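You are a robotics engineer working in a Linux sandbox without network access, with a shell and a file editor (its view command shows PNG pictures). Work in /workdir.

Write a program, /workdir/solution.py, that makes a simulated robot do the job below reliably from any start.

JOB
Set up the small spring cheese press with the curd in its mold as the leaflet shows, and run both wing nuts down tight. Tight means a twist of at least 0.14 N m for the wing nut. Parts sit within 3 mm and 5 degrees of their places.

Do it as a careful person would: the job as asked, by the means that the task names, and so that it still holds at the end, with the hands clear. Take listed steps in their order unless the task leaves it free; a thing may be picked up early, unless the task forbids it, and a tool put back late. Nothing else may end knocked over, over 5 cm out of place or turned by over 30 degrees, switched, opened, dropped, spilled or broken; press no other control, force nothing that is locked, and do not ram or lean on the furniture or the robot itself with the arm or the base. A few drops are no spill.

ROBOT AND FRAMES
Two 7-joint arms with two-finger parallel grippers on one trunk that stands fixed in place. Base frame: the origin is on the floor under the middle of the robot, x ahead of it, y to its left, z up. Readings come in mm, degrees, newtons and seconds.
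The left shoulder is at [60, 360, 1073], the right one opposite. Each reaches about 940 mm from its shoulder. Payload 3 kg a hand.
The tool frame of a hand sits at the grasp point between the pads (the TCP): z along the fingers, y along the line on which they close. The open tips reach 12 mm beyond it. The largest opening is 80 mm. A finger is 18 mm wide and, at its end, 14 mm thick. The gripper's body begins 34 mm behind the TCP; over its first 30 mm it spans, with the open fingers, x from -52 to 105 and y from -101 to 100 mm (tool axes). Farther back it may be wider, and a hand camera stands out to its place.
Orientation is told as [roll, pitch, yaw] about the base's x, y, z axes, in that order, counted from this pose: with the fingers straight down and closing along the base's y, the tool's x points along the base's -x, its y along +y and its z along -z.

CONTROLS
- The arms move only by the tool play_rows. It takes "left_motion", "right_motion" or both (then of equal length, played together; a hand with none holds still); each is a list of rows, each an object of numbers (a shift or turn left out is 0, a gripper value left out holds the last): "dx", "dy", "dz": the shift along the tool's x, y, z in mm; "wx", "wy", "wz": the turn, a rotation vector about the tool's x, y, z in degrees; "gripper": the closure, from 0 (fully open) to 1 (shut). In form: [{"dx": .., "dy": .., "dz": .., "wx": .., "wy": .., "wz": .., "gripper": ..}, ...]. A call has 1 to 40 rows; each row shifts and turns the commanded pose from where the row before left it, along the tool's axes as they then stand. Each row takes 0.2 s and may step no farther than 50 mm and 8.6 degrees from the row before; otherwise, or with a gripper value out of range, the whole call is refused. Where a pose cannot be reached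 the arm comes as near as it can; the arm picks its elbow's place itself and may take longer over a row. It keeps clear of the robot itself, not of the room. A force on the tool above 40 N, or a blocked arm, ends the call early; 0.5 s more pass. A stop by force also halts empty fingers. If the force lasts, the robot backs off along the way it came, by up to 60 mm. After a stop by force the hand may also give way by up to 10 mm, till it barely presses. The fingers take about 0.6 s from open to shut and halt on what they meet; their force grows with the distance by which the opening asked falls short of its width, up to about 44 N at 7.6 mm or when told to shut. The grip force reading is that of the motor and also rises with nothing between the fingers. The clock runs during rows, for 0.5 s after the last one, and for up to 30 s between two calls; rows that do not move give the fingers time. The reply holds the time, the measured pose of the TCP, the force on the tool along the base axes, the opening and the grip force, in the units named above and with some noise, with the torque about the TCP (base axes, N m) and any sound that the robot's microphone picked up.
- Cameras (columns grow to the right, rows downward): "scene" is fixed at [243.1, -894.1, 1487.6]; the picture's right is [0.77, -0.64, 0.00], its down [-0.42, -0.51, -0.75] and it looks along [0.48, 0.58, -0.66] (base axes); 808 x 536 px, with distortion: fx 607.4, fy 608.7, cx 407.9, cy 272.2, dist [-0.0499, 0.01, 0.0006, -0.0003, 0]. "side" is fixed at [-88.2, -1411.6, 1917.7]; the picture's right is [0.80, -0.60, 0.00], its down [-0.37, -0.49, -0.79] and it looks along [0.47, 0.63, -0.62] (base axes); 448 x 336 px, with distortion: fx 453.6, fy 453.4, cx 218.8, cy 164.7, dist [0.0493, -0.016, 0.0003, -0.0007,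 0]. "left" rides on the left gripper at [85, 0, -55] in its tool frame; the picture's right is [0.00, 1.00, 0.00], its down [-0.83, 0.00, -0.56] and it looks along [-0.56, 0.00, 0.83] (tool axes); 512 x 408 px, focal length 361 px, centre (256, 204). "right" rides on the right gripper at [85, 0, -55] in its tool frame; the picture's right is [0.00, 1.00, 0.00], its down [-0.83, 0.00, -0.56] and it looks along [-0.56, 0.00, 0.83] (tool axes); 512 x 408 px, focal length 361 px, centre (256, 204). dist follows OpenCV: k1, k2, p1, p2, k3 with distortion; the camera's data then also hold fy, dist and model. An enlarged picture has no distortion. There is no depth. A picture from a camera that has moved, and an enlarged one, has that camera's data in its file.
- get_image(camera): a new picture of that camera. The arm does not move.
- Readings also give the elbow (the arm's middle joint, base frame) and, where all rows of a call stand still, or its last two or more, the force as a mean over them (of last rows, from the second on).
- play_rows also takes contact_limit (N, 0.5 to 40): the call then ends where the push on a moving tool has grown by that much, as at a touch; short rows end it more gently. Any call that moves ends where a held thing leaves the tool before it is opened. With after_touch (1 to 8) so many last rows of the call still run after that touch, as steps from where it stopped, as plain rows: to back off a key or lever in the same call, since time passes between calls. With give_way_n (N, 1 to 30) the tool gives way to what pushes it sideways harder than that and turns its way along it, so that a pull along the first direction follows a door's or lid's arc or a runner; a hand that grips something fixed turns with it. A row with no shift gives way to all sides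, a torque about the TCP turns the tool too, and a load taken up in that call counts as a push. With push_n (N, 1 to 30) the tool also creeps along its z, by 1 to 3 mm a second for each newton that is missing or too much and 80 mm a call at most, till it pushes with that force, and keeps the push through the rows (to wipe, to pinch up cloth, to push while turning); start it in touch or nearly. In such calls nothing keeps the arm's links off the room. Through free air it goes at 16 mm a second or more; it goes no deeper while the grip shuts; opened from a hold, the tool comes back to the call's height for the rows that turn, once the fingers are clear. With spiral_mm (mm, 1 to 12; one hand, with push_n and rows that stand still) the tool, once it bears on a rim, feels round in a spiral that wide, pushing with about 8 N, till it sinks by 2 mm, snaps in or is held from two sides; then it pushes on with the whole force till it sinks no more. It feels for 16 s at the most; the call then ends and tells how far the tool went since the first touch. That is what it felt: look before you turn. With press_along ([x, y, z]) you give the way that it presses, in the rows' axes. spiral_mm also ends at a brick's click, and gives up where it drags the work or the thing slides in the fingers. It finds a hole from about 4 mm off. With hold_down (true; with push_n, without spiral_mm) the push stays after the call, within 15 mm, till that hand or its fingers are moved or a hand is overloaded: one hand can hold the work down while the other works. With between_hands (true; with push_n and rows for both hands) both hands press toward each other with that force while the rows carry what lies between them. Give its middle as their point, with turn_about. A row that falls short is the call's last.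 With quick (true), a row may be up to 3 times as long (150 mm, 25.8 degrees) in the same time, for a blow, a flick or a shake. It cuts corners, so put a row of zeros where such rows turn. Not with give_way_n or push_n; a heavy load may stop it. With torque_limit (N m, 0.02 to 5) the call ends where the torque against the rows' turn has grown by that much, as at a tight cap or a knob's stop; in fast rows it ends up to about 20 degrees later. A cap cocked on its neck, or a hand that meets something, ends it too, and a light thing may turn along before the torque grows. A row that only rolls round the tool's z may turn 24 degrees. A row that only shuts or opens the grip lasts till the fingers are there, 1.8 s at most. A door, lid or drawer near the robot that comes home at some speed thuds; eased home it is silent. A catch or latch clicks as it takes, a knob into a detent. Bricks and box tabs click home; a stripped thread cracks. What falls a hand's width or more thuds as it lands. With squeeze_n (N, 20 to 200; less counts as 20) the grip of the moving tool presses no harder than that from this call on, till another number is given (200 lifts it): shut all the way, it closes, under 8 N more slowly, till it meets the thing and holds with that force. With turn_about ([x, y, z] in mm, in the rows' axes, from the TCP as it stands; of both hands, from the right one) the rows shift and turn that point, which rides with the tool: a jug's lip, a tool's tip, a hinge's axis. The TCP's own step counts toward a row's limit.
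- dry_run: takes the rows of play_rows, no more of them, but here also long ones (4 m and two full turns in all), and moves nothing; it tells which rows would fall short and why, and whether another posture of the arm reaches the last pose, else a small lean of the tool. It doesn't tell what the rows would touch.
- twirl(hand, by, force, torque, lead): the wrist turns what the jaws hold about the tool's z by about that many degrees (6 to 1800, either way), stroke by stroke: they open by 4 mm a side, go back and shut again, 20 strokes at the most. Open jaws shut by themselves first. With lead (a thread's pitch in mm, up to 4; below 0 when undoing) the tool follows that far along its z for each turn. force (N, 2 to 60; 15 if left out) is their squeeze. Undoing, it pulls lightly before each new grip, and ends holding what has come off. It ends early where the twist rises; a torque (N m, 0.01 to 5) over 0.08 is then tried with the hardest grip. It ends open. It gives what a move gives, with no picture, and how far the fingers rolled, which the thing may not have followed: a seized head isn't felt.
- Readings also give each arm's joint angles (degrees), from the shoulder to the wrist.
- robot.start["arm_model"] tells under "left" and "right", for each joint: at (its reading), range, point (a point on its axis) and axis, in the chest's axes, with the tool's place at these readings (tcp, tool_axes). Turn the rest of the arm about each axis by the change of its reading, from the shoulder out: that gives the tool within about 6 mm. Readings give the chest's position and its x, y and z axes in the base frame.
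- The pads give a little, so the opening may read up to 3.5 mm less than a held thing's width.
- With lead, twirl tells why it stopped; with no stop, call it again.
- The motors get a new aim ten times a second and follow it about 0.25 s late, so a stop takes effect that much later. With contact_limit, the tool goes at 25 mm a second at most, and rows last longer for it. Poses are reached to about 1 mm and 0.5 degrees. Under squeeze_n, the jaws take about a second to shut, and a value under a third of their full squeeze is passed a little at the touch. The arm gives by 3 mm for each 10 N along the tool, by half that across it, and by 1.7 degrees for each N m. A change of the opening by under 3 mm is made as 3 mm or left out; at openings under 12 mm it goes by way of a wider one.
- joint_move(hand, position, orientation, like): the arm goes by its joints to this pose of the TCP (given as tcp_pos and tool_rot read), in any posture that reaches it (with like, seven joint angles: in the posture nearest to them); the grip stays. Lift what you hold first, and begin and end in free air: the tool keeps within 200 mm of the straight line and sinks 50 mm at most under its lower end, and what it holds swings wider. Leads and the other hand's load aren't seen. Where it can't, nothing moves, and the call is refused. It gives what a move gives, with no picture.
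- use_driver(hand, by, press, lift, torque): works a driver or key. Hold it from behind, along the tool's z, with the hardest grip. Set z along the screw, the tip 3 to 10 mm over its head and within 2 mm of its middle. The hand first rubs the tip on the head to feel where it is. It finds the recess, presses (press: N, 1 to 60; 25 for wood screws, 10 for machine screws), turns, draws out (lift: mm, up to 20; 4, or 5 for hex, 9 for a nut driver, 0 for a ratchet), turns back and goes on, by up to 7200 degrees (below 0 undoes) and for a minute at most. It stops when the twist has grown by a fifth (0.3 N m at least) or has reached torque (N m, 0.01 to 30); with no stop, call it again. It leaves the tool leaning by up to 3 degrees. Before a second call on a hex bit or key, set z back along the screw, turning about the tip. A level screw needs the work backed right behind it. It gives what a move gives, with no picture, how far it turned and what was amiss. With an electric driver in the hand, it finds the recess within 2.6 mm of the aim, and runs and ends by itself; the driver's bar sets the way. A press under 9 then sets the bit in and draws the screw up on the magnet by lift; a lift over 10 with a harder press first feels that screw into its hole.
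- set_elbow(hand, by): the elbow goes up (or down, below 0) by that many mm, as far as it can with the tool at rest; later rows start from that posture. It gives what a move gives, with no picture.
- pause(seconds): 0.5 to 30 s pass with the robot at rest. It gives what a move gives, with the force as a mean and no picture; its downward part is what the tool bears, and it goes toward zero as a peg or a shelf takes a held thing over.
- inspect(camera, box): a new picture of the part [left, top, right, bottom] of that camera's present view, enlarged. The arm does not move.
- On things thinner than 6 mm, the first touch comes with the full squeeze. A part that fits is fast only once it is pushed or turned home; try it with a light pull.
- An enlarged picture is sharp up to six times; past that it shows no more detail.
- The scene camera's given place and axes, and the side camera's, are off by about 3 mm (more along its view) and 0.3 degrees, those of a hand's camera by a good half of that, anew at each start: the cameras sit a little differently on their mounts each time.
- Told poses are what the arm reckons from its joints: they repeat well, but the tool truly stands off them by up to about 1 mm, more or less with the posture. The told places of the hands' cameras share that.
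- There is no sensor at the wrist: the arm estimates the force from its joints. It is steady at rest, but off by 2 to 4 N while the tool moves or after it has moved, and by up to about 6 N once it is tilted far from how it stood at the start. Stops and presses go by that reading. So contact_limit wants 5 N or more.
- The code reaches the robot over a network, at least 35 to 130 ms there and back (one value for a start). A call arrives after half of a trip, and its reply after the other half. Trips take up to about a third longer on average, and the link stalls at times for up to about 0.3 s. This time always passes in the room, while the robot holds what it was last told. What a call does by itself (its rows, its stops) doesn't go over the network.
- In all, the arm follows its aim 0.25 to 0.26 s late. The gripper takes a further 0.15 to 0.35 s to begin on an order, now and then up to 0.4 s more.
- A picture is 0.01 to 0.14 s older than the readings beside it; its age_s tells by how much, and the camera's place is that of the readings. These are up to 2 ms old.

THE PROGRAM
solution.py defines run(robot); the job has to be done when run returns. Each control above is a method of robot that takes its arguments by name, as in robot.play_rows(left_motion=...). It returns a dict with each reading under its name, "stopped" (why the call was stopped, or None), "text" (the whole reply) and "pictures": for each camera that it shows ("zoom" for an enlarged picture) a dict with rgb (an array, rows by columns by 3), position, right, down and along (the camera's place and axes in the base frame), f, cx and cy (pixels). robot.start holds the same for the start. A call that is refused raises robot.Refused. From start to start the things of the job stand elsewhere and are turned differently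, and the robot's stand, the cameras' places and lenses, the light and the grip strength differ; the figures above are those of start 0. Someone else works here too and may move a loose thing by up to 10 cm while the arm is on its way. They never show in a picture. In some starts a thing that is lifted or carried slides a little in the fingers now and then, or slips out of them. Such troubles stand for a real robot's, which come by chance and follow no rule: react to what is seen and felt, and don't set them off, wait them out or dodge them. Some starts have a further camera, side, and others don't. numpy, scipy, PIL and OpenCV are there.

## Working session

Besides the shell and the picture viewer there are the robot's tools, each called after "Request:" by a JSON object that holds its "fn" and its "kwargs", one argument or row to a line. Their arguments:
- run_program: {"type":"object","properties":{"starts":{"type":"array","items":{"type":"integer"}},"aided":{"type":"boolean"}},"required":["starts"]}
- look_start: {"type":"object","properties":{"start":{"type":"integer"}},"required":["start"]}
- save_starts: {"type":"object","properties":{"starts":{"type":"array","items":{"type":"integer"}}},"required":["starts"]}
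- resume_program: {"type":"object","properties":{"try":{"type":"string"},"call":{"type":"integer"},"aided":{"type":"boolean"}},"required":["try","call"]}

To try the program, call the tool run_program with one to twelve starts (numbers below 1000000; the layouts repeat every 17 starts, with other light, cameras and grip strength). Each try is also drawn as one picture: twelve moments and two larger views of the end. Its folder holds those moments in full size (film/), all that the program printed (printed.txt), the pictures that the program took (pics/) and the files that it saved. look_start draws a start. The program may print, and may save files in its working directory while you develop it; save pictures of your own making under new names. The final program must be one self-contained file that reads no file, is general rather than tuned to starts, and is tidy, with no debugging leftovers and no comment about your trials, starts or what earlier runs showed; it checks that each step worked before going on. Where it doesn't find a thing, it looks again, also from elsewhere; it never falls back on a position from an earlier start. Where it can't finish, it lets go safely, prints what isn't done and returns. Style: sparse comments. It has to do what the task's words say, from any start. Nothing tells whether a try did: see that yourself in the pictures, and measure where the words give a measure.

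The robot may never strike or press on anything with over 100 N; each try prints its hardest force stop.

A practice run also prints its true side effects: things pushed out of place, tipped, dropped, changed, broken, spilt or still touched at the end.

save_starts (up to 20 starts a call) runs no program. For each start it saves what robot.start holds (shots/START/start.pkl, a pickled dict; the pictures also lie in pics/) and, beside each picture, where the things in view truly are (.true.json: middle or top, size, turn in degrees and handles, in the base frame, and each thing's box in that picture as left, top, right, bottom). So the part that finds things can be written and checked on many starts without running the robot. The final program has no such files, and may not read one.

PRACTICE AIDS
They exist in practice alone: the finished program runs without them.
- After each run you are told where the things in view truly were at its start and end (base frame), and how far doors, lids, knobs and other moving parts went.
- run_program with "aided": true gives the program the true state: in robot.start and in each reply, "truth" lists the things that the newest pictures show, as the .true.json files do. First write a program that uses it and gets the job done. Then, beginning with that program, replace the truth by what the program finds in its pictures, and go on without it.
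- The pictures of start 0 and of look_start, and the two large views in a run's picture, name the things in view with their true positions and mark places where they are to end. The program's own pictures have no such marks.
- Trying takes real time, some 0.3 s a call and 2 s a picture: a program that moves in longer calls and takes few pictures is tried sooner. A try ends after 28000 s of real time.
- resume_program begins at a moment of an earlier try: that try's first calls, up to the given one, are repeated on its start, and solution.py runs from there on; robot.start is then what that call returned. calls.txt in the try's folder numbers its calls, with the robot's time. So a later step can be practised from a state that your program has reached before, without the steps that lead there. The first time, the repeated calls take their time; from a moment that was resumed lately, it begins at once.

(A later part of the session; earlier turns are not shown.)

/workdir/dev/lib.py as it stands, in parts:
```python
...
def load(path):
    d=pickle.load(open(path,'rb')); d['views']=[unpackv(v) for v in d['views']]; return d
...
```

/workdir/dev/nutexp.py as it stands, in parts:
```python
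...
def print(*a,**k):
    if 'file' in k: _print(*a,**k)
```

```bash
cd /workdir && cat src/h_work.py; cat src/b_parts.py
```

```text
# ---------------------------------------------------------------- handling the parts

# What leads each part into place; the heights over the table of its foot there and where it is first led;
# how far it may be let fall, and how far off centre and aslant it may look once it is seated.
Seat = collections.namedtuple('Seat', 'guide foot mouth fall play lean')
SEATS = {'dish': Seat('rods', RECESS, SLAB, 1.5, 2.8, 1.6), 'mold': Seat('dish', 20, 27, 2, 3, 3), 'curd': Seat('mold', 20, 80, 46, 5.5, 6),
         'follower': Seat('mold', 62, 80, 6, 3.5, 4.5), 'pusher': Seat('follower', 74, 94, 6, 3.5, 4.5),
         'bar': Seat('rods', 104, ROD_TOP, 8, 3, 3), 'cup': Seat('rod', 118, ROD_TOP, 25, 3, 6),
         'spring': Seat('rod', 120, ROD_TOP, 6, 4, 8), 'washer': Seat('rod', 148, ROD_TOP, 5, 3, 8),
         'nut': Seat('rod', ROD_TOP - 2, ROD_TOP, 1, 3, 6)}
# The curd is only nipped by so much, which should give at least that force; the small parts are squeezed lightly.
CURD_NIP, CURD_FORCE, LIGHT_SQUEEZE, FULL_SQUEEZE = 5.2, 1.7, 20, 200
# Pinched by its wall, the dish looks farther from the camera than it ends up when it is let go.
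DISH_SETBACK = np.array([1.6, 0, -0.8])
TRIES, PATIENCE = 9, 4500


class Handler(Looker):
    """Picks things up and puts them down."""

    deadline = PATIENCE

    def carrier(self):
        return next((arm for arm in self.arms if arm.held), None)

    def feel(self, arm):
        """Finds how the held thing sits between the pads."""
        thing = arm.held
        if arm.width < max(arm.held_width - 5, 1) or arm.squeeze < 0.3:
            raise Trouble(f'the {thing.kind} has left the hand')
        near = apply(arm.load, thing.shape.middle) if thing.shape.radius < 45 else np.array([0, 0, 10.0])
        view = arm.view(apply(arm.tool, near), min(1.15 * thing.shape.radius + 8, 70), past_load=False)
        squash = np.diag([1, arm.squash, 1, 1])
        axes, T = arm.tool[:3, :3], arm.tool @ squash @ arm.load
        starts = [shifted(rotated(T, turn(axes[:, 1], pitch), arm.tool[:3, 3]), axes @ (x, 0, z))
                  for pitch, x, z in itertools.product((0, -15, 15), (0, -4, 4), (0, -4, 4, 9))]
        fits = [Fit(thing.shape, start, [view], (2, 0.4, 2, 3, 6, 3), axes=axes) for start in starts]
        marks = np.array([apply(T, thing.shape.middle), apply(arm.tool, [0, 0, 5])])

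        def merit(fit):
            middle, pinch = apply(fit.pose @ np.linalg.inv(T), marks) - marks
            return fit.gain - 0.15 * (max(middle[2] - 2, 0) ** 2 + max(length(pinch[:2]) - 1.5, 0) ** 2)
        stayed = fits[0].refine(1.0, 0.6, 0.4, 0.25)
        slid = best_fit(fits[1:], (2.0, 1.2, 0.7, 0.4, 0.25), merit)
        fit = slid if merit(slid) > 1.15 * merit(stayed) + 0.2 else stayed
        if fit.score < FAINT:
            raise Trouble(f'the {thing.kind} does not show in the hand')
        load = np.linalg.inv(arm.tool @ squash) @ fit.pose
        arm.load = pose(load[:3, 3] + (thing.kind == 'dish') * DISH_SETBACK, Rotation.from_matrix(load[:3, :3]).as_matrix())

    def roomy(self, arm, tool, width):
        """That pose, raised till the jaws have room between that width and the full one."""
        room = self.scene.terrain().headroom(arm, tool[None], np.linspace(width, FULLY_OPEN, 6), 2)[0]
        return raised(tool, np.clip(5 - room, 0, 140))

    def leave(self, arm, tool):
        arm.move(self.roomy(arm, tool, arm.width))
        arm.grip(FULLY_OPEN)

    def shove(self, thing, doubt):
        push = Planner(self.scene, self.arms, thing, None, doubt).shove()
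        if not push:
            raise Trouble(f'no hand can take the {thing.kind} where it lies')
        arm, start, stop, end = push
        self.travel(arm, self.roomy(arm, raised(start, 45), 0))
        arm.grip(0)
        arm.settle(raised(start, 20))
        if arm.lower(start[2, 3]):
            arm.follow(arm.track([shifted(arm.aim, (stop - start)[:3, 3])], 4), contact_limit=10)
            thing.pose = shifted(thing.pose, end - thing.middle)
        self.leave(arm, raised(shifted(arm.aim, 3 * unit((start - stop)[:3, 3])), 45))

    def size_up(self, thing, goal, doubt):
        """Looks at a thing from where the hand will come, until the way to take it is settled."""
        grasp = Planner(self.scene, self.arms, thing, goal(), doubt).plan()[0]
        for looks in range(6):
            views = self.examine(thing, grasp.arm, grasp.tool[:3, :3]) if grasp else self.examine(thing)
            self.recognise(thing, views)
            before, grasp = grasp, Planner(self.scene, self.arms, thing, goal(), doubt).plan()[0]
            if not grasp:
                self.shove(thing, doubt)
            elif before and grasp.arm is before.arm and (looks or apart(grasp.tool, before.tool) < 20):
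                return grasp, views
        raise Trouble(f'no hand can take the {thing.kind} where it lies')

    def close_on(self, thing, grasp):
        """Shuts the jaws and tells whether they have the thing; the curd holds badly where it has been dented."""
        arm = grasp.arm
        if thing.kind != 'curd':
            arm.grip(0, squeeze_n=LIGHT_SQUEEZE if thing.shape.radius < 25 else FULL_SQUEEZE)
            if thing.kind == 'nut' and abs(arm.width - grasp.width) < 3:
                arm.grip(0, squeeze_n=FULL_SQUEEZE)
            arm.squash = 1.0
            return -min(4.5, grasp.width / 2) < arm.width - grasp.width < 2.5
        arm.grip(grasp.width - CURD_NIP - min(len(thing.dents), 2), squeeze_n=FULL_SQUEEZE)
        arm.rest(1.0)
        arm.squash = min((arm.width + 1) / grasp.width, 1.0)
        if arm.squeeze < CURD_FORCE:
            thing.dents.append(arm.tool[:3, 1])
        return arm.squeeze >= CURD_FORCE or len(thing.dents) > 2

    def take(self, thing, grasp, views, doubt):
        arm, seen = grasp.arm, grasp.tool @ grasp.load
        thing.pose = seen
        clear = np.clip(thing.top - grasp.tool[2, 3] + 20, 12, 45)
        self.travel(arm, self.roomy(arm, raised(grasp.tool, clear + 25), grasp.opening))
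        if thing.kind != 'base' and not thing.placed:
            self.confirm(thing, views + [self.picture(arm, thing)])
        tool = shifted(grasp.tool, thing.middle - apply(seen, thing.shape.middle))
        arm.grip(grasp.opening)
        arm.settle(raised(tool, clear))
        (arm.touch_down if grasp.flat else arm.lower)(tool[2, 3])
        if arm.tool[2, 3] > tool[2, 3] + min(2.5 + 2 * doubt, 5):
            raise Trouble(f'the fingers met something on the way to the {thing.kind}')
        if not self.close_on(thing, grasp):
            arm.grip(grasp.opening)
            raise Trouble(f'the jaws did not close on the {thing.kind} as they should')
        arm.held, arm.load, arm.held_width, arm.source = thing, inverse(arm.tool) @ thing.pose, arm.width, tool
        arm.load[1, 3] -= (inverse(arm.tool) @ tool)[1, 3]
        arm.misses = 0
        return arm

    def pick_up(self, thing, goal, doubt):
        arm = self.take(thing, *self.size_up(thing, goal, doubt), doubt)
        arm.move(raised(arm.aim, 25))
        self.feel(arm)

    def confirm(self, thing, views):
        """Refines a pose with a last picture that must still show the thing there."""
        fit = Fit(thing.shape, thing.pose, views, (3, 3, 3, 4, 4, 4)).refine(0.7, 0.4, 0.25)
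        if Fit(thing.shape, fit.pose, views[-1:], (1, 1, 0.5, 1, 1, 1)).refine(0.4, 0.25).score < 0.5 * fit.score:
            raise Lost(thing)
        thing.pose = fit.pose

    def line_up(self, arm, goal, doubt):
        """Holds a thing just over the place where it is to be let go; if there is none, where it came from."""
        for _ in range(3):
            release = Planner(self.scene, self.arms, arm.held, goal, doubt).let_go(arm) or Release(0, arm.source, 0.5, False)
            place, rise = release.tool @ arm.load, goal.rise if release.final else 20
            self.travel(arm, raised(release.tool, rise))
            self.feel(arm)
            tool = place @ inverse(arm.load)
            if apart(tool, release.tool) < 4 and length((tool - release.tool)[:3, 3]) < 3:
                arm.settle(raised(tool, rise - 8))
                return release._replace(tool=tool)
        raise Trouble(f'the {arm.held.kind} keeps sliding in the fingers')

    def let_go(self, arm, rest=None):
        thing = arm.held
        thing.pose = arm.tool @ arm.load if rest is None else rest
        arm.held = None
        arm.grip(min(arm.width + 9, FULLY_OPEN))
        self.leave(arm, raised(arm.aim, np.clip(thing.top - arm.tool[2, 3] + 30, 25, 70)))
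        return thing

    def find_guide(self, arm, guide, axes):
        """Looks at the part that leads the next one, and moves what is known of the press to match."""
        views = self.examine(guide, arm, axes)
        starts = [shifted(guide.pose, (x, y, 0)) for x, y in itertools.product((0, -5, 5), repeat=2)]
        fit = best_fit([Fit(guide.shape, T, views, (4, 4, 1.5, 0.5, 0.5, 2)) for T in starts], (2.0, 1.2, 0.7, 0.4, 0.25))
        if fit.score < SEEN:
            raise Lost(self.scene.base)
        return (fit.pose - guide.pose)[:3, 3]

    def find_seat(self, arm, kind, rod, release):
        """Measures where a part is to go, with the hand turned as it will be there, so that its errors cancel."""
        if not (release and release.final) or (arm.sighted is not None and apart(arm.sighted, release.tool) < 28):
            return
        self.forget_seat()
        scene, guide, axes = self.scene, SEATS[kind].guide, release.tool[:3, :3]
        if guide == 'rods':
            tips = np.array([scene.rod(i).pose[:3, 3] for i in (0, 1)])
            found = tips + [self.find_guide(arm, scene.rod(i), axes) for i in (0, 1)]
            if abs(length(found[1] - found[0]) - length(tips[1] - tips[0])) > 3.5:
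                raise Lost(scene.base)
            turned = turn(UP, bearing(found[1] - found[0]) - bearing(tips[1] - tips[0]))
            scene.move_press(shifted(rotated(pose(), turned, tips.mean(0)), (found - tips).mean(0)))
        else:
            scene.move_press(pose(self.find_guide(arm, scene.rod(rod) if guide == 'rod' else scene.all(guide)[0], axes)))
        arm.sighted = release.tool

    def forget_seat(self):
        for arm in self.arms:
            arm.sighted = None

    def seat(self, kind, rod):
        """The pose in which a part belongs on the press as it stands now."""
        base, seat = self.scene.base.pose, SEATS[kind]
        if seat.guide in STOCK:
            over = self.scene.all(seat.guide)[0].pose[:2, 3]
        else:
            over = (base if rod is None else self.scene.rod(rod).pose)[:2, 3]
        return pose(np.r_[over, base[2, 3] + seat.foot], turn(UP, bearing(base[:3, 0])))

    def seat_goal(self, kind, rod):
        seat = SEATS[kind]
        poses = spun(self.seat(kind, rod), (0, 180) if kind == 'bar' else ALL_ROUND)
        return Goal(poses, np.zeros(len(poses)), seat.fall, seat.mouth - seat.foot + 12)

    def is_seated(self, thing, rod):
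        miss = apply(thing.pose, thing.shape.height * UP) - apply(self.seat(thing.kind, rod), thing.shape.height * UP)
        return length(miss[:2]) < SEATS[thing.kind].play and abs(miss[2]) < (4.5 if thing.kind in ('curd', 'spring') else 3) and lean(thing.pose) < SEATS[thing.kind].lean

    def check_seat(self, thing, rod, arm=None):
        """Looks whether a part sits right; one that slides down a rod may have caught anywhere on the way."""
        views, seat = self.examine(thing, arm, arm and arm.aim[:3, :3]), SEATS[thing.kind]
        heights = np.r_[-1.7, 0, 1.7, np.arange(4.5, ROD_TOP - seat.foot if seat.mouth == ROD_TOP else 0, 2.5)]
        starts = [shifted(thing.pose, by) for by in itertools.product((0, -1.7, 1.7), (0, -1.7, 1.7), heights)]
        shaded = thing.kind == 'curd'
        thing.pose, score = identify(thing.kind, starts, views, 0.7, shaded=shaded)
        if score < (FAINT if shaded else SURE) or not self.is_seated(thing, rod):
            self.recognise(thing, views)
        if not self.is_seated(thing, rod):
            raise Trouble(f'the {thing.kind} does not sit right')
        thing.placed = True
        if SEATS[thing.kind].guide == 'rod':
            thing.pose = self.seat(thing.kind, rod)

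    def thread_down(self, arm, level):
        """Lowers a part along the rods; where it catches on a ledge or a rim, it is tried a little to each side."""
        line = arm.aim
        for side in (0, 120, 240, 60, 180, 300):
            if arm.lower(level) or arm.tool[2, 3] < level + 3:
                return
            arm.move(shifted(line, 1.4 * heading(side) + (arm.aim[2, 3] + 3 - line[2, 3]) * UP))
        arm.lower(level)

    def insert(self, arm, release, rod):
        kind, seat = arm.held.kind, SEATS[arm.held.kind]
        bottom, mouth = release.tool[2, 3] + np.array([release.fall, seat.mouth - seat.foot])
        if mouth - 4 <= bottom or arm.lower(mouth - 4, 8):
            (self.thread_down if seat.mouth == ROD_TOP else Arm.lower)(arm, bottom)
        if arm.tool[2, 3] > max(bottom + 2.5, mouth - 5):
            arm.misses += 1
            raise Trouble(f'the {kind} does not go in')
        self.check_seat(self.let_go(arm, release.tool @ arm.load), rod, arm)

    def set_down(self, arm, release):
        arm.lower(release.tool[2, 3] + release.fall)
        thing = self.let_go(arm)
        self.recognise(thing, self.examine(thing, arm, arm.aim[:3, :3]))

    def recover(self, trouble, search):
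        print(f'trying again: {trouble}')
        for arm in self.arms:
            arm.rest(1.0)
            if arm.held:
                try:
                    self.feel(arm)
                except Trouble:
                    lost = arm.held
                    lost.pose = arm.tool @ arm.load
                    lost.pose[2, 3] = self.scene.floors(lost.middle, 0)[0]
                    arm.held, trouble = None, Lost(lost)
                    arm.grip(arm.held_width + 9)
            if self.scene and self.headroom(arm, arm.aim, 5) < 15:
                arm.move(raised(arm.aim, 20 - self.headroom(arm, arm.aim, 0).clip(-70, 0)))
            if self.scene and not arm.held and arm.width < FULLY_OPEN - 3:
                self.leave(arm, arm.aim)
        if search and isinstance(trouble, Lost):
            self.find_again(trouble.thing)

    def find_on_seat(self, thing, rod):
        """Tells whether a part is where it belongs, be it that the whole press has moved."""
        base, thing.pose = self.scene.base, self.seat(thing.kind, rod)
        if identify('base', [base.pose], self.examine(base), 2.0)[1] < PLAIN:
            self.find_again(base)
        with contextlib.suppress(Lost):
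            self.check_seat(thing, rod)
        return thing.placed

    def find_again(self, thing):
        scene, was, rod = self.scene, thing.pose, self.scene.nearest_rod(thing)
        vacant = thing.kind in SEATS and not scene.placed(thing.kind, rod)
        if vacant and length((self.seat(thing.kind, rod) - was)[:2, 3]) < 20 and self.find_on_seat(thing, rod):
            return
        known, gone = scene.things, scene.press() if thing.kind == 'base' else [thing]
        scene.things = [t for t in known if t not in gone]
        try:
            self.search(thing.kind, was[:3, 3])
        except Trouble:
            scene.things = known
            raise Lost(thing)
        if thing.kind == 'base':
            found = min(spun(scene.base.pose, (0, 180)), key=lambda T: apart(T, was))
            scene.things = known
            scene.move_press(found @ inverse(was))
            self.recognise(thing, self.examine(thing))

    def persist(self, step, search=True):
        """Repeats a step, told how much has gone wrong so far, until it reports that it is done."""
        failures, trouble = 0, None
        while failures < TRIES:
            if max(arm.time for arm in self.arms) > self.deadline:
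                raise Stuck('it takes too long')
            try:
                if trouble:
                    self.recover(trouble, search)
                trouble = None
                if step(0.6 * failures):
                    return
                failures += 0.25
            except Trouble as error:
                failures, trouble = failures + 1, error
        raise Stuck(trouble or 'there is no headway')


# ---------------------------------------------------------------- the parts

def rectangle(x, y, z):
    return Block.box((-x, x), (-y, y), (z - 1, z)).lines()[4:]


def board(depth, rests):
    pegs = [Tube(0, radius, BOARD, top, (x, -75), False) for radius, top, x in ((4.5, 26, -30), (7, 20, 30), (3.6, 24, 30))]
    return Shape([Block.box((-130, 130), (-depth, depth), (0, BOARD))] + pegs + rests,
                 lines=rectangle(129.5, depth - 0.5, BOARD) + rectangle(130, depth, 0.5), step=6)


ROD_TOP, SLAB, RECESS, BOARD = 159.5, 20.0, 16.0, 12.0
RODS = [(-75.0, 0.0), (75.0, 0.0)]
WING = [(8.2, 2), (12.9, 3.3), (19.25, 12), (18.3, 18.5), (16.8, 20.3), (14.5, 20.6), (12, 19.6), (7.1, 11)]
WINGS = [Block([(side * x, z) for x, z in WING], -2.1, 2.1, axis=1) for side in (-1, 1)]

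SHAPES = {
    'mold board': board(110, []),
    'curd board': board(120, [Block.box((x - 4.5, x + 4.5), (-26, 16), (BOARD, 22)) for x in (-45, 45)]),
    'base': Shape([Block.box((-100, 100), (-62, 62), (0, RECESS)), Tube(48.8, 62, RECESS, SLAB - 1, outline=False)]
                  + [Block.box((50 * side, 100 * side), (-62, 62), (RECESS, SLAB - 1)) for side in (-1, 1)]
                  + [Tube(0, 4, SLAB + 6, ROD_TOP - 1, at) for at in RODS],
                  rings=[(49, SLAB - 1), (50, SLAB), (48.8, RECESS)] + [(3.1, ROD_TOP, at) for at in RODS],
                  lines=rectangle(100.5, 62.5, SLAB) + rectangle(100, 62, 0.5), step=4),
    'rod': Shape([Tube(0, 4, -29.5, -1)], rings=[(3.1, 0), (4, -1), (4, -29.5)], step=0.7),
    'dish': Shape([Tube(46.3, 48.3, 0, 22), Tube(0, 47, 0, 4, outline=False), Tube(30.3, 34, 4, 9, outline=False)],
                  rings=[(48.4, 22), (46.4, 22), (48.3, 0), (34, 11), (32.4, 11), (30.3, 9)], step=4),
    'mold': Shape([Tube(25.9, 29.25, 0, 60)], rings=[(29.25, 60), (26.2, 60), (29.25, 0)], step=2.5),
    'curd': Shape([Tube(0, 24.75, 2, 40)], rings=[(23.5, 42), (24.3, 1)], step=2.5),
    'follower': Shape([Tube(0, 25.35, 1, 11), Tube(0, 8, 12, 30)],
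                      rings=[(25.35, 10.8), (24.4, 12), (25.35, 1), (6, 32), (8, 12)], step=2),
    'pusher': Shape([Tube(8.85, 23.5, 0, 30)], rings=[(23.5, 30), (23.5, 0), (8.85, 28.5), (10.35, 30)], step=2),
    'bar': Shape([Block.box((-96, 96), (-16, 16), (0, 13))],
                 rings=[(r, z, at) for r, z in ((5, 13.2), (5.6, 14)) for at in RODS],
                 lines=rectangle(95, 15, 14) + rectangle(96, 16, 13) + rectangle(96, 16, 1), step=2.5),
    'cup': Shape([Tube(9.1, 12.5, 0, 10), Tube(10.15, 12.5, 10, 11, outline=False), Tube(4.7, 12, 0, 2, outline=False)],
                 rings=[(12.5, 11), (12.5, 0), (10.15, 11), (9.1, 10), (4.7, 2), (4.7, 0)], step=1.2),
    'spring': Shape([Tube(6.3, 8.3, 1, 27)], rings=[(8.3, 27), (6.3, 27), (8.3, 1), (6.3, 1)], step=1.2),
    'washer': Shape([Tube(4.5, 12.5, 0, 2.5)], rings=[(12.5, 2.5), (12.5, 0), (4.95, 2.5)], step=1.2),
    'nut': Shape([Tube(4.2, 8.4, 0, 11)] + WINGS, rings=[(8.4, 0), (8.4, 11), (5, 11), (5, 0)],
                 lines=[line for w in WINGS for i, line in enumerate(w.lines()) if i % 8 < 7], step=1.2),
}

STOCK = {'curd board': 1, 'mold board': 1, 'base': 1, 'bar': 1, 'dish': 1, 'mold': 1, 'curd': 1, 'follower': 1, 'pusher': 1,
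         'cup': 2, 'washer': 2, 'nut': 2, 'spring': 2}

# Lightness, redness and yellowness against the wood all round, with their spreads.
COLOURS = {'mold': ((0.55, -0.35, -0.36), (0.35, 0.12, 0.13)), 'curd': ((0.47, -0.27, -0.18), (0.25, 0.09, 0.1)),
           'follower': ((0.14, 0.1, 0.36), (0.3, 0.12, 0.15)), 'pusher': ((-0.8, 0.42, 0.45), (0.35, 0.2, 0.3)),
           'cup': ((-0.7, 1.45, 0.4), (0.7, 0.45, 0.4)), 'nut': ((-0.4, 0.2, 0.88), (0.65, 0.2, 0.24)),
           'spring': ((-1.4, -0.05, -0.12), (0.5, 0.35, 0.35))}

# For things found by their edges: the height of the rim, and the floors they may stand on above the table.
RIMS = {'mold board': (BOARD, [0]), 'curd board': (BOARD, [0]), 'base': (SLAB, [0]), 'bar': (14, [22, 6]),
        'dish': (22, [0, BOARD]), 'mold': (60, [0, BOARD]), 'pusher': (30, [0, BOARD]), 'washer': (2.5, [20, BOARD, 0])}
PLATFORMS = ('mold board', 'curd board', 'base')

# The leans at which a thing may rest.
LEANS = {'cup': (0, 32, 90, 180), 'spring': (0, 90), 'nut': (0, 90, 124, 180), 'follower': (0, 20, 80, 135),
         'pusher': (0, 20, 90), 'mold': (0, 90), 'curd': (0, 90), 'dish': (0, 10), 'washer': (0, 25)}
REVERSIBLE, HARD_TO_SEE = ('spring', 'curd', 'mold', 'pusher'), ('nut', 'spring')
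# The leans from which a thing falls upright when it is let go.
STEADY = {'nut': 34, 'cup': 42, 'washer': 32, 'spring': 15, 'pusher': 36, 'follower': 55, 'mold': 27, 'curd': 27, 'dish': 21, 'bar': 10}


class Thing:
    def __init__(self, kind, T):
        self.kind, self.shape, self.pose = kind, SHAPES[kind], T
        self.placed, self.dents = False, []

    @property
    def middle(self):
        return apply(self.pose, self.shape.middle)

    @property
    def top(self):
        return apply(self.pose, self.shape.corners)[:, 2].max()

    def distance(self, points):
        return self.shape.distance(apply(inverse(self.pose), points))

    def claims(self, kind, point):
        """Whether a thing of that kind, seen at that point, could only be this one."""
        if self.kind in PLATFORMS[:2] and kind not in PLATFORMS:
            return False
        if self.placed and self.shape.radius > 45 > SHAPES[kind].radius:
            return False
        outline = cv2.convexHull(np.float32(apply(self.pose, self.shape.corners)[:, :2]))
        return cv2.pointPolygonTest(outline, (float(point[0]), float(point[1])), True) > -2
```

```bash
cd /workdir && ls shots | head -3; f=$(ls shots/*/pics/*scene*.true.json | head -1); python3 -c "
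import json,sys
d=json.load(open('$f'))
print(str(d)[:700])"; for s in 72 74 75 77; do echo == $s; grep -E "CHECKPOINT (follower|centre|pusher|bar|tight)|guide #.* (mold|follower)|seated .* (mold|curd|follower|pusher|bar)|off.centre|OFF" runs/044_start$s/log.txt | cut -c1-150; done; sed -n 120,175p dev/tail.py
```

```text
0
1
10
{'time_s': 0.0, 'things': [{'name': 'spring press base', 'centre': [811.0, -206.0, 825.0], 'size': [200.0, 124.0, 160.0], 'yaw': -97.0, 'tilt': 0, 'foot_top_z': [745.0, 904.0], 'box': [354, 164, 466, 296]}, {'name': 'whey dish', 'centre': [860.0, 161.0, 768.0], 'size': [96.0, 96.0, 22.0], 'yaw': 178.0, 'tilt': 0, 'foot_top_z': [757.0, 779.0], 'box': [300, 144, 343, 174]}, {'name': 'cheese mold', 'centre': [747.0, 54.0, 787.0], 'size': [59.0, 58.0, 60.0], 'yaw': 94.0, 'tilt': 0, 'foot_top_z': [757.0, 817.0], 'box': [287, 170, 319, 210]}, {'name': 'drained curd', 'centre': [839.0, -385.0, 778.0], 'size': [50.0, 50.0, 42.0], 'yaw': -90.0, 'tilt': 0, 'foot_top_z': [757.0, 799.0], 'box': [471, 26
== 72
  359   seated True mold [ 0.38  0.42 -0.24] lean 0.3
  365   guide #27 mold 0.51 [ 714.1 -160.7  766.2] y6 l1.0 moved [0.46 0.43 0.59] 
  404   seated True curd [-1.82 -1.41 -1.95] lean 0.2
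  410   guide #33 mold 0.52 [ 713.6 -161.3  765.6] y6 l0.2 moved [-0.5  -0.65 -0.6 ] 
  450   seated True follower [-0.13  0.11  0.18] lean 0.4
  452 CHECKPOINT follower time 451.7 real 517
  457   OFF #39 [-0.31  0.63  0.  ] 0.49
  458 CHECKPOINT centre time 458.4 real 524
  518   guide #45 follower 0.56 [ 713.7 -161.8  807.7] y6 l0.2 moved [ 0.15 -0.61 -0.36] 
  558   seated True pusher [ 0.26 -0.29  0.06] lean 0.2
  560 CHECKPOINT pusher time 559.6 real 645
  609   seated True bar [0.35 1.07 0.07] lean 0.6
  612 CHECKPOINT bar time 612.2 real 719
 1446 CHECKPOINT tight0 time 1445.8 real 1894
 1651 CHECKPOINT tight1 time 1651.3 real 2254
== 74
  486   seated True mold [-0.95 -0.14  0.13] lean 0.3
  494   guide #42 mold 0.51 [ 713.2 -168.4  765.8] y-59 l0.2 moved [ 0.09 -0.34 -0.12] 
  535   seated True curd [-1.92 -1.01 -1.67] lean 0.3
  546   guide #48 mold 0.57 [ 712.3 -170.   765.7] y-59 l0.1 moved [-0.87 -1.53 -0.11] 
  585   seated True follower [ 0.17 -0.71  0.27] lean 0.5
  586 CHECKPOINT follower time 586.5 real 679
  600   OFF #54 [-0.12 -1.03  0.  ] 0.48
  601 CHECKPOINT centre time 601.0 real 694
  607   guide #55 follower 0.60 [ 711.8 -170.3  808.3] y46 l0.1 moved [-0.66  0.39  0.43] 
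  648   seated True pusher [-0.56 -0.01  0.01] lean 0.2
  650 CHECKPOINT pusher time 650.0 real 760
  700   seated True bar [-0.43  0.31 -0.17] lean 0.4
  704 CHECKPOINT bar time 703.7 real 822
 1533 CHECKPOINT tight0 time 1533.0 real 1988
 1735 CHECKPOINT tight1 time 1735.2 real 2331
== 75
  329   seated True mold [1.52 0.4  0.11] lean 0.7
  340   guide #30 mold 0.48 [689.6 -95.6 765.1] y-2 l0.7 moved [-0.15  0.36 -0.08] 
  388   guide #33 mold 0.55 [687.7 -96.5 764.5] y-2 l0.8 moved [-1.83 -0.81 -0.55] 
  428   seated True curd [ 1.64  0.03 -0.05] lean 0.4
  491   guide #44 mold 0.55 [690.  -96.1 765.4] y-2 l0.5 moved [2.24 0.35 0.92] 
  532   seated True follower [ 0.35 -0.03 -0.03] lean 0.1
  534 CHECKPOINT follower time 534.0 real 607
  539   OFF #50 [-0.08 -0.71  0.  ] 0.56
  540 CHECKPOINT centre time 540.0 real 613
  592   guide #56 follower 0.64 [689.  -95.3 807.6] y-2 l0.1 moved [-1.34  0.83  0.34] 
  633   seated True pusher [-0.52  0.84 -0.22] lean 0.1
  634 CHECKPOINT pusher time 634.1 real 749
  735   seated True bar [ 0.04 -0.12  0.37] lean 0.2
  739 CHECKPOINT bar time 738.7 real 863
 1439 CHECKPOINT tight0 time 1438.7 real 1891
 1652 CHECKPOINT tight1 time 1651.8 real 2260
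== 77
  651   seated True mold [1.14 1.34 0.16] lean 0.4
  657   guide #81 mold 0.57 [ 711.1 -172.8  766.1] y-5 l0.2 moved [ 0.13 -0.29 -0.07] 
  700   seated True curd [-2.53 -2.3  -1.59] lean 0.3
  711   guide #88 mold 0.59 [ 709.5 -176.4  765.6] y-5 l0.3 moved [-1.66 -3.66 -0.41] 
  774   seated True follower [-0.1  -0.59  0.14] lean 0.3
  776 CHECKPOINT follower time 775.7 real 929
  781   OFF #94 [-2.02 -1.12  0.  ] 0.64
  787   guide #95 mold 0.59 [ 709.8 -175.6  765.9] y-5 l0.4 moved [0.31 0.87 0.29] 
  806   OFF #96 [0.49 0.55 0.  ] 0.62
  807 CHECKPOINT centre time 807.2 real 968
  864   guide #102 follower 0.68 [ 711.  -174.9  808.4] y-140 l0.1 moved [-0.7   0.17  0.54] 
  908   seated True pusher [0.08 0.58 0.2 ] lean 0.2
  909 CHECKPOINT pusher time 909.1 real 1105
  961   seated True bar [-0.12 -0.49  0.07] lean 0.1
  964 CHECKPOINT bar time 963.9 real 1164
 1688 CHECKPOINT tight0 time 1688.3 real 2139
 1886 CHECKPOINT tight1 time 1885.8 real 2484
def restore(robot,path):
    sc,arms=pickle.load(open(path,'rb'))
    w=Assembler.__new__(Assembler); w.scene=Scene.__new__(Scene); w.scene.__dict__=sc
    things=[]
    for d in sc['things']:
        t=Thing(d['kind'],d['pose']); t.__dict__.update(d); things.append(t)
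    w.scene.things=things; w.arms=[]
    for d in arms:
        a=Arm.__new__(Arm); a.__dict__=d; a.robot=robot; a.mirror=1 if a.side=='left' else -1; a.roll=a.posture(a.tool)[2]; a.held=None if d['held'] is None else things[d['held']]; w.arms.append(a)
    return w
@hook(Planner,'shove')
def _(old,p):
    t=time.time(); r=old(p); log('  SHOVE',p.thing.kind,r and (r[0].side,ts(r[1]),ts(r[2])),'%.1fs'%(time.time()-t)); return r
@hook(globals(),'best_haul')
def _(old,scene,arms,doubt):
    t=time.time(); p=old(scene,arms,doubt); log('  haul from cost %.1f'%site_costs(scene,arms,scene.base.pose[None])[0],p is not None and (ps(p[0]),ps(p[-1]),'%.1f'%site_costs(scene,arms,p[-1:])[0]),'%.1fs'%(time.time()-t)); return p

STEPS=[('look',lambda w:w.look_round()),('base',lambda w:w.bring_base())]+[(k,lambda w,k=k:w.install(k)) for k in ('dish','mold','curd','follower','pusher','bar')]
STEPS.insert(6,('centre',lambda w:w.centre_mold()))
STEPS+=[(k+str(r),lambda w,k=k,r=r:w.install(k,r)) for k in ('cup','spring','washer','nut') for r in (0,1)]+[('tight%d'%r,lambda w,r=r:w.tighten(r)) for r in (0,1)]
def flow(w,after=None,upto=None):
    names=[n for n,_ in STEPS]
    try:
        for n,f in STEPS[names.index(after)+1 if after else 0:names.index(upto)+1 if upto else None]:
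            log('==',n); f(w); checkpoint(w,n)
    except Exception: log(traceback.format_exc()); print(traceback.format_exc()[-300:])
    w.withdraw(); import resource; print('real %.0f sim %.0f cpu %.0f rss %d'%(time.time()-T0,NOW[0],time.process_time(),resource.getrusage(0).ru_maxrss//1024))
@hook(Assembler,'follow_press')
def _(old,w):
    g=old(w); log('  PRESS turned %.1f'%g); return g
Handler.deadline=3000
@hook(Arm,'play')
def _(old,a,rows,**k):
    T=a.tool; r=old(a,rows,**k)
    if 'push_n' in k or 'torque_limit' in k or list(rows[0])==['wz']: log('    TURN %.0f sank %.1f'%((twist(T)-twist(a.tool)+90)%360-90,T[2,3]-a.tool[2,3]),'M',a.reply[a.side+'_moment'][2],'F',a.force,'w',a.width,a.reply[a.side+'_gripper_force'],a.stopped and a.stopped[:90])
    return r
@hook(Arm,'follow')
def _(old,a,poses,**k):
    r=old(a,poses,**k)
    if r and not k and (length(a.tool[:3,3]-a.aim[:3,3])>4 or apart(a.tool,a.aim)>3): say(a,'SHORT %.1f deg'%apart(a.tool,a.aim))
    return r
@hook(Arm,'play')
def _(old,a,rows,**k):
    T=a.tool; r=old(a,rows,**k)
    if 'spiral_mm' in k: say(a,'SPIRAL %s'%np.round((a.tool-T)[:3,3],1))
    return r
@hook(Assembler,'off_centre')
def _(old,w,thing):
    BF[0]=None; r=None
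    try:
        r=old(w,thing); return r
    finally:
        if BF[0]: log('  OFF #%d'%dump('off_'+thing.kind,kind=thing.kind,before=thing.pose,pose=BF[0].pose,score=BF[0].score,views=BF[0].views),r,'%.2f'%BF[0].score)
```

```bash
cd /workdir && cat src/f_plan.py
```

```text
# ---------------------------------------------------------------- planning

ALL_ROUND = tuple(range(0, 360, 15))
WING_SPAN, WING_TIPS = 38.5, (0, 0, 12)

# The holds of each thing, best first: the turns at which the jaws may close, the point pinched, the width there, its depth on the pads.
HOLDS = {'base': [(ALL_ROUND, (0, 0, ROD_TOP - 13), 8, 3)],
         'dish': [(ALL_ROUND, (0, y, z), 2, 7) for z in (17, 20) for y in (-47, 47)],
         'mold': [(ALL_ROUND, (0, 0, z), 58.5, 3) for z in (48, 32)],
         'curd': [(ALL_ROUND, (0, 0, z), 49.5, 6) for z in (27, 21, 34)],
         'follower': [(ALL_ROUND, (0, 0, 26), 16, 6), (ALL_ROUND, (0, 0, 7), 50.7, 6)],
         'pusher': [(ALL_ROUND, (0, 0, z), 47, 3) for z in (20, 15)],
         'bar': [((0, 180), (x, 0, 7.5), 32, 5.5) for x in (0, -15, 15)],
         'cup': [(ALL_ROUND, (0, 0, 6), 25, 7)],
         'spring': [(ALL_ROUND, (0, 0, z), 16.6, 5) for z in (20, 14)],
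         'washer': [(ALL_ROUND, (0, 0, 1.25), 25, 8.5)],
         'nut': [((90, 270), (0, 0, z), WING_SPAN, 4) for z in (12, 8, 16)] + [((0, 25, -25, 180, 155, 205), (0, 0, 7), 16.8, 7)]}
# Things that lie may also be taken by their ends: the middle between these, the width there and the depth on the pads.
ENDS = {'mold': (30, 60, 0), 'curd': (21, 42, 0), 'pusher': (15, 30, 0), 'cup': (5.5, 11, 4), 'spring': (14, 28, 5), 'nut': (7.2, 14.4, 5)}
SHOVES, TRAIL = (40, 80), 160

# With flat set, the thing is so low that the fingertips have to feel for the floor.
Grasp = collections.namedtuple('Grasp', 'cost arm tool load width opening flat')
Release = collections.namedtuple('Release', 'cost tool fall final')
# Poses where a thing is to go, their costs, how far it may be let fall there, and from what height it comes down.
Goal = collections.namedtuple('Goal', 'poses costs fall rise')


def spun(T, angles):
    return T @ np.array([pose(R=turn(UP, a)) for a in angles])


def plumb_strain(arm, points):
    return arm.strain(shifted(spun(pose(R=tool_axes(0)), (0, 120, 240)), points[..., None, :])).min(-1)


@functools.lru_cache(None)
def ways_to_hold(kind):
    """Tool poses in the frame of a thing, with the widths held and their costs."""
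    axis = pose([*RODS[0], 0]) if kind == 'base' else pose()
    holds = [(spun(axis, spins) @ pose(pinch), width, depth, 0.3 * rank)
             for rank, (spins, pinch, width, depth) in enumerate(HOLDS[kind])]
    if kind in ENDS:
        middle, width, depth = ENDS[kind]
        holds.append((np.array([pose(middle * UP, turn([1, 0, 0], a)) for a in (-90, 90)]), width, depth, 1.5))
    skin, ways = SHAPES[kind].skin(3), []
    for (frames, width, depth, cost), pitch in itertools.product(holds, range(-180, 180, 4)):
        tools = frames @ pose(R=tool_axes(0, pitch)) @ pose([0, 0, -depth])
        points = apply(inverse(tools[0]), skin)
        if PALM.distance(points).min() > 3 and fingers(round(width + 14)).distance(points).min() > 1:
            ways.append((tools, width, cost))
    return ways


def squared_up(thing):
    """A thing's pose, turned about its own axis so that level jaws are among the ways to hold it."""
    T, axis = thing.pose, thing.pose[:3, 2]
    if 10 < lean(T) < 170 and (thing.shape.round or 50 < lean(T) < 130):
        level = unit(np.cross(UP, axis))
        level *= 1 if level @ T[:3, 0] > 0 else -1
        if thing.shape.round or between(level, T[:3, 0]) < 30:
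            return pose(T[:3, 3], np.c_[level, np.cross(axis, level), axis])
    return T


class Planner:
    """Chooses how to take a thing and where to let it go; doubt shuffles the choices after a failure."""

    def __init__(self, scene, arms, thing, goal, doubt=0.0):
        self.scene, self.arms, self.thing, self.goal, self.doubt = scene, arms, thing, goal, doubt
        self.terrain = scene.terrain(without=[thing])
        self.ends = [T[:3, 3] for T in (goal.poses[:1] if goal else [t.pose for t in scene.reserved[-1:]])]
        self.random = np.random.default_rng(int(100 * doubt))

    def jitter(self, costs):
        return costs + self.doubt * self.random.random(np.shape(costs))

    def purchase(self, load, width):
        """How far inside their rims the pads catch the thing; wing tips squirt out well before the pads' ends."""
        if width == WING_SPAN:
            x, _, z = apply(load, WING_TIPS)
            return min(2 * (7.2 - z), 9.5 - abs(x), 5.5)
        x, y, z = apply(load, self.thing.shape.skin(2)).T
        inside = np.minimum(TIP - z, 9 - np.abs(x))
        return min(inside[np.abs(side * y - width / 2) < 4].max(initial=0) for side in (-1, 1))

    def grasps(self, arm, reverse=False):
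        flip = pose(self.thing.shape.height * UP, turn([1, 0, 0], 180)) if reverse else pose()
        frame, found = squared_up(self.thing) @ flip, []
        way = min(length(arm.tool[:3, 3] - self.thing.middle) / 400, 1.2)
        for tools, width, cost in ways_to_hold(self.thing.kind):
            tools = frame @ tools
            tools = tools[(slant(tools) < 55) & (np.abs(tools[:, 2, 1]) < 0.4)]
            costs = cost + arm.strain(tools) + (slant(tools) / 45) ** 2 + (tools[:, 2, 1] / 0.25) ** 2 + apart(tools, arm.tool) / 150 + way
            costs += sum(4 * (tools[:, :3, 1] @ dent) ** 2 for dent in self.thing.dents)
            tools, costs = tools[np.isfinite(costs)], self.jitter(costs[np.isfinite(costs)])
            options = []
            for spare in (14, 7) if len(tools) else ():
                widths = [width, min(width + spare, FULLY_OPEN)]
                lift = np.maximum(-self.terrain.headroom(arm, tools, widths), 0)
                cramped = self.terrain.headroom(arm, tools, widths, 3) + lift < -0.3
                total = np.where(lift < 4.5, costs + 0.06 * lift ** 2 + cramped + (spare < 10), np.inf)
                i = total.argmin()
                tool = raised(tools[i], lift[i])
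                gap = apply(tool, fingers(round(width)).corners)[:, 2].min() - lowest(self.thing.kind, self.thing.pose)
                grounded = lift[i] > 0 and gap < 2.5
                purchase = self.purchase(inverse(raised(tool, -gap * grounded)) @ self.thing.pose @ flip, width)
                if np.isfinite(total[i]) and purchase > 1.8:
                    cost = total[i] + 0.6 * max(5 - purchase, 0) ** 2
                    options.append(Grasp(cost, arm, tool, inverse(tool) @ self.thing.pose @ flip, *widths, grounded and purchase < 6))
            found += sorted(options, key=lambda g: g.cost)[:1]
        return found

    def release(self, grasp, goal, final):
        """The best of a goal's poses for a thing that is held so."""
        arm, width, tools = grasp.arm, grasp.width, goal.poses @ inverse(grasp.load)
        costs = goal.costs + np.maximum(arm.strain(tools), arm.strain(raised(tools, goal.rise))) + (slant(tools) / 40) ** 2
        if final:
            costs += apart(tools, grasp.tool) / 400 if arm.sighted is None else np.minimum(apart(tools, arm.sighted) / 40, 1.2)
        if final and self.thing.kind == 'nut':
            turned = shifted(pose(R=turn(UP, 180)) @ shifted(tools, -self.ends[0]), self.ends[0])
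            costs = costs + arm.strain(turned) + np.abs(arm.posture(tools)[2] - 100) / 30 + np.where(slant(tools) > 10, np.inf, slant(tools) / 6)
        costs = np.where(slant(tools) < 66, self.jitter(costs), np.inf)
        order = np.argsort(costs)[:np.isfinite(costs).sum()]
        best = Release(np.inf, None, 0, final)
        for chunk in np.array_split(order[:1500], 1 + min(len(order), 1500) // 100):
            if not len(chunk) or costs[chunk[0]] > best.cost:
                break
            widths = [width, min(width + 8, FULLY_OPEN)]
            fall = np.maximum(0.8 - self.terrain.headroom(arm, tools[chunk], widths), 0)
            cramped = self.terrain.headroom(arm, tools[chunk], widths, 3) + fall < 0
            total = np.where(fall <= goal.fall, costs[chunk] + fall / goal.fall + 0.5 * cramped, np.inf)
            i = total.argmin()
            if total[i] < best.cost:
                best = Release(total[i], tools[chunk[i]], fall[i], final)
        return best

    def spots(self):
        """Flat, free places on the table and the boards, with their costs."""
        terrain, size = self.scene.terrain([self.thing], self.scene.reserved), self.thing.shape.radius
        rows, columns = self.scene.top.shape
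        points = np.stack(np.meshgrid(np.arange(0, columns, 12), np.arange(0, rows, 12), [0.0]), -1).reshape(-1, 3)
        points[:, :2] += self.scene.origin
        points[:, 2] = terrain.height(points)
        lowest = terrain.height(points[:, None] + ring(min(size + 8, 40), 0, count=12)[0]).min(1)
        room, inland = (int(size + 14), 55) if size < 45 else (int(size + 5), 0.8 * size)
        good = (self.scene.inland(points) > inland) & (terrain.height(points, room) < lowest + 1.5)
        points = points[good & (points[:, 2] < self.scene.table + BOARD + 2)]
        costs = (sum(np.linalg.norm(points - p, axis=1) for p in [self.thing.middle] + self.ends) / 400
                 + 3 * np.maximum(1 - self.scene.inland(points) / 110, 0)
                 + (terrain.height(points, 70) > points[:, 2] + 20) + (terrain.height(points, 110) > points[:, 2] + 90))
        costs += np.min([self.onward(points, yaw, 0) for yaw in (0, 180)], axis=0).clip(0, 3)
        order = np.argsort(self.jitter(costs))[:120]
        return points[order], costs[order]

    def onward(self, points, yaw, tilt, terrain=None, last=True):
        """The cost of gripping again at these points; the last grip must be made by an arm that reaches the goal."""
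        tools = shifted(pose(R=tool_axes(yaw, tilt)), points + 20 * UP)
        width = min(2 * self.thing.shape.radius + 10, 64)
        costs = []
        for arm in self.arms:
            onward = sum(plumb_strain(arm, end) for end in self.ends) if last else 0
            blocked = terrain.headroom(arm, tools, [width]) < 0 if terrain else False
            costs.append(np.where(blocked, np.inf, arm.strain(tools) + onward))
        return np.min(costs, axis=0)

    @functools.lru_cache(2)
    def next_grips(self, rest):
        """For each turn and spot, the cost of the next grip on a thing left upright or lying."""
        terrain, free = self.scene.terrain([self.thing], self.scene.reserved), self.thing.shape.round and not rest
        if rest:
            ways = [(0, 46, 0), (180, -30, 0)] if self.thing.shape.round else [(180, -16, 0)]
        else:
            ways = [(0, 0, 0), (0, 28, 1.5) if free else (180, 0, 0)]
        costs = np.min([[self.onward(self.spots[0], yaw + flip, tilt, terrain, not rest) + toll for yaw in ALL_ROUND]
                        for flip, tilt, toll in ways], axis=0)
        return np.broadcast_to(np.sort(costs, axis=0)[1], costs.shape) if free else costs

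    def rests(self, load, rest):
        """Poses for setting a held thing down, upright or lying, to take it afresh."""
        shape = self.thing.shape
        turned = {tilt: pose(R=tool_axes(0, tilt)) @ load for tilt in range(-32, 52, 4)}
        misses = {tilt: np.hypot(lean(T) - rest, 0 if shape.round else 0.4 * (between(T[:3, 0], UP) - 90)) for tilt, T in turned.items()}
        allowed = 25 if rest else STEADY[self.thing.kind]
        tilts = sorted((t for t in misses if misses[t] < allowed), key=lambda t: (misses[t] / 12) ** 2 + (t / 45) ** 2)[:4]
        poses, costs = [np.zeros((0, 4, 4))], [np.zeros(0)]
        for tilt, yaw in itertools.product(tilts, ALL_ROUND):
            R = tool_axes(yaw, tilt) @ load[:3, :3]
            origin = np.r_[-(R @ shape.middle)[:2], 0.3 - (shape.corners @ R.T)[:, 2].min()]
            poses.append(shifted(pose(origin, R), self.spots[0]))
            next_yaw = bearing(R[:, 2]) if rest else yaw
            costs.append(self.spots[1] + self.next_grips(rest)[round(next_yaw / 15) % 24] + 1.5 * (misses[tilt] / allowed) ** 2)
        return Goal(np.concatenate(poses), np.concatenate(costs), 6.0 if rest else 2.0 + self.doubt, 50)

    def stages(self):
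        """Straight to the goal, else stood up on the way, else laid down the better way round."""
        if self.goal:
            yield 0, lambda load: self.goal
        if self.thing.kind != 'base':
            yield 5, lambda load: self.rests(load, 0)
        if self.thing.kind != 'base' and lean(self.thing.pose) > 45:
            yield 11, lambda load: self.rests(load, 90 if self.thing.kind in ENDS else 135)

    def onward_from(self, grasps):
        best = np.inf, None, None
        for (toll, goal), grasp in itertools.product(self.stages(), grasps):
            if toll + grasp.cost < best[0]:
                release = self.release(grasp, goal(grasp.load), toll == 0)
                if toll + grasp.cost + release.cost < best[0]:
                    best = toll + grasp.cost + release.cost, grasp, release
        return best[1:]

    def all_grasps(self):
        ends = (False, True) if self.thing.kind in REVERSIBLE and lean(self.thing.pose) > 45 else (False,)
        return sorted((g for arm in self.arms for end in ends for g in self.grasps(arm, end)), key=lambda g: g.cost)

    def plan(self):
        return self.onward_from(self.all_grasps())

    def let_go(self, arm):
        return self.onward_from([Grasp(0, arm, arm.tool, arm.load, arm.width, 0, False)])[1]

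    def obstacle(self):
        """A loose part that stands where the hand would have to be, with a stand-in for the room that the hand needs."""
        others = [t for t in self.scene.things if t.kind in SEATS and not t.placed and t is not self.thing]
        self.terrain = self.scene.terrain(others + [self.thing])
        near = {t: self.scene.terrain(self.scene.things, [t]) for t in others if length(t.middle - self.thing.middle) < 250}
        best = np.inf, None
        for grasp in self.all_grasps():
            touched = [t for t, terrain in near.items() if terrain.headroom(grasp.arm, grasp.tool[None], [grasp.opening], 3)[0] < -1]
            cost = grasp.cost + sum(1 + t.shape.radius / 30 for t in touched)
            if touched and cost < best[0]:
                room = pose(np.r_[apply(grasp.tool, [0, 0, -50])[:2], self.scene.table], turn(UP, bearing(grasp.tool[:3, 1])))
                best = cost, (max(touched, key=lambda t: t.middle[2]), Thing('base', room))
        return best[1]

    def prospects(self, end):
        """How hard it would be to take the thing if it lay there."""
        moved = copy.copy(self)
        moved.thing = Thing(self.thing.kind, shifted(self.thing.pose, end - self.thing.middle))
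        floor, size = lowest(self.thing.kind, self.thing.pose), int(self.thing.shape.radius)
        crowded = np.mean([self.terrain.height(end, size + margin) > floor + 5 for margin in range(0, 30, 5)])
        out_of_reach = 12 + max(min(length(end - arm.shoulder) for arm in self.arms) - 800, 0) / 12
        return (min((g.cost for g in moved.all_grasps()), default=out_of_reach)
                + 4 * crowded + 4 * max(1 - self.scene.inland(end) / 70, 0))

    def push(self, skin, way, distance):
        """The cost, the arm and the ends of the best level push with shut fingers."""
        along, across = ((skin - self.thing.middle) @ heading(way + a) for a in (0, 90))
        turns = [(yaw, tilt) for yaw in range(0, 360, 45) for tilt in (0, 20, 40)]
        line = np.outer(np.linspace(along.min() - 18, along[np.abs(across) < 14].min() - 11 + distance, 7), heading(way))
        tools = np.array([shifted(pose(self.thing.middle, tool_axes(way + yaw, tilt)), line) for yaw, tilt in turns])
        everything, best = self.scene.terrain(), (np.inf,)
        for arm in self.arms:
            room = np.minimum(self.terrain.headroom(arm, tools, [0]).min(1), everything.headroom(arm, tools[:, 0], [0]))
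            lines = raised(tools, 1.5 - room[:, None])
            bite = np.maximum(skin[np.abs(across) < 10, 2].max() - lines[:, 0, 2, 3] + TIP - 1.5, 1e-9)
            costs = self.jitter(arm.strain(lines).max(1) + 6 / bite + [tilt / 20 + (yaw % 90 > 0) + (yaw % 180 > 0) / 2 for yaw, tilt in turns])
            if costs.min() < min(best[0], 25):
                best = costs.min(), arm, *lines[costs.argmin(), [0, -1]]
        return best

    def shove(self):
        """The arm, the ends of a push and the spot where it leaves the thing, if there is a way to a better one."""
        skin = apply(self.thing.pose, self.thing.shape.skin(2))
        skin[:, 2] = np.maximum(skin[:, 2], self.terrain.height(skin[skin[:, 2].argmin()]))
        best = self.prospects(self.thing.middle) + 6 + 3 * self.doubt, None
        for distance, way in itertools.product(SHOVES, ALL_ROUND):
            end = self.thing.middle + distance * heading(way)
            if self.scene.inland(end) > 30 and min(self.terrain.gap(skin + d * heading(way), 0) for d in range(10, distance + 10, 5)) > -3:
                cost, *push = self.push(skin, way, distance)
                if cost + distance / 40 < best[0]:
                    cost += distance / 40 + self.prospects(end)
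                    best = min(best, (cost, (*push, end)), key=lambda b: b[0])
        return best[1]


def in_the_way(scene, arms, path):
    """The small things that the base would run into, or that would lie too close to the finished press to be taken."""
    press = [path[-1]] + [Thing(kind, raised(path[-1].pose, foot)) for kind, foot in (('dish', RECESS), ('mold', SLAB), ('bar', 104))]
    for thing in scene.things:
        gaps = [base.distance(apply(thing.pose, thing.shape.corners)).min() for base in path]
        if thing.shape.radius < 30 and min(gaps) < 150:
            planner = Planner(scene, arms, thing, None)
            planner.terrain = scene.terrain([scene.base, thing], press)
            cramped = gaps[-1] < 150 and (min((g.cost for g in planner.all_grasps()), default=9) > 4.5
                                          or (thing.kind == 'nut' and lean(thing.pose) > 20))
            if min(gaps) < 20 or cramped:
                yield thing


def site_costs(scene, arms, poses):
    """How hard it is for the arms to work from straight above on the base in each pose."""
    points = apply_all(poses, np.array([(*RODS[0], ROD_TOP), (*RODS[1], ROD_TOP), (0, 0, 60)]))
    strains = np.array([plumb_strain(arm, points) for arm in arms])
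    beyond = np.linalg.norm(points[None, ..., :2] - np.array([arm.shoulder[:2] for arm in arms])[:, None, None], axis=-1) / 100
    strains = np.where(np.isfinite(strains), strains, beyond)
    return 2 * strains.sum(-1).min(0) + np.minimum(strains[..., :2].min(-1), 2).sum(0) + np.minimum(strains[..., 2], 1).sum(0)


def best_haul(scene, arms, doubt):
    """The poses through which to draw the base by its first rod, like a cart, if that brings it to a better place."""
    base, small = scene.base, [t for t in scene.things if t.shape.radius < 30]
    here = site_costs(scene, arms, base.pose[None])[0]
    if here < 2.5:
        return None
    terrain, cluttered = scene.terrain([base] + small), scene.terrain([base])
    xs, ys = (np.arange(0, n, 10) + o for n, o in zip(scene.top.shape[::-1], scene.origin))
    targets = np.stack(np.meshgrid(xs, ys, [scene.table]), -1).reshape(-1, 3)
    outline, share, paths = base.shape.solids[0].skin(20), np.linspace(0, 1, 9), []
    for start in spun(base.pose, (0, 180)):
        rod, front = apply(start, [*RODS[0], 0]), bearing(-start[:3, 0])
        for way in targets[scene.inland(targets) > 50] - rod:
            off = np.radians(wrap(bearing(way) - front))
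            if abs(off) < 1.7 and 15 < length(way) < 400:
                yaws = off - 2 * np.arctan(np.tan(off / 2) * np.exp(-length(way) * share / TRAIL))
                moves = np.tile(pose(rod), (len(share), 1, 1))
                moves[:, :3, :3] = Rotation.from_rotvec(np.outer(yaws, UP)).as_matrix()
                paths.append(shifted(moves @ pose(-rod) @ start, np.outer(share, way)))
    paths = np.array(paths).reshape(-1, len(share), 4, 4)
    swept, sites = apply_all(paths[:, 1:], outline), site_costs(scene, arms, paths[:, -1])
    useful = (sites < here - 1) & (terrain.height(swept, 3).max((1, 2)) < scene.table + 3) & (scene.inland(swept[:, -1]).min(1) > 22)
    paths, swept = paths[useful], swept[useful]
    costs = (sites[useful] + np.linalg.norm((paths[:, -1] - paths[:, 0])[:, :3, 3], axis=1) / 400
             + sum((terrain.height(swept[:, 2:], margin).max(2) > scene.table + 3).mean(1) for margin in (10, 20, 35))
             + 1.5 * (cluttered.height(swept, 25) > terrain.height(swept, 25) + 1).any((1, 2))
             + np.maximum(1 - scene.inland(swept[:, -1]).min(1) / 50, 0) + doubt * np.random.default_rng(0).random(len(paths)))
    return paths[costs.argmin()] if len(paths) else None
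```

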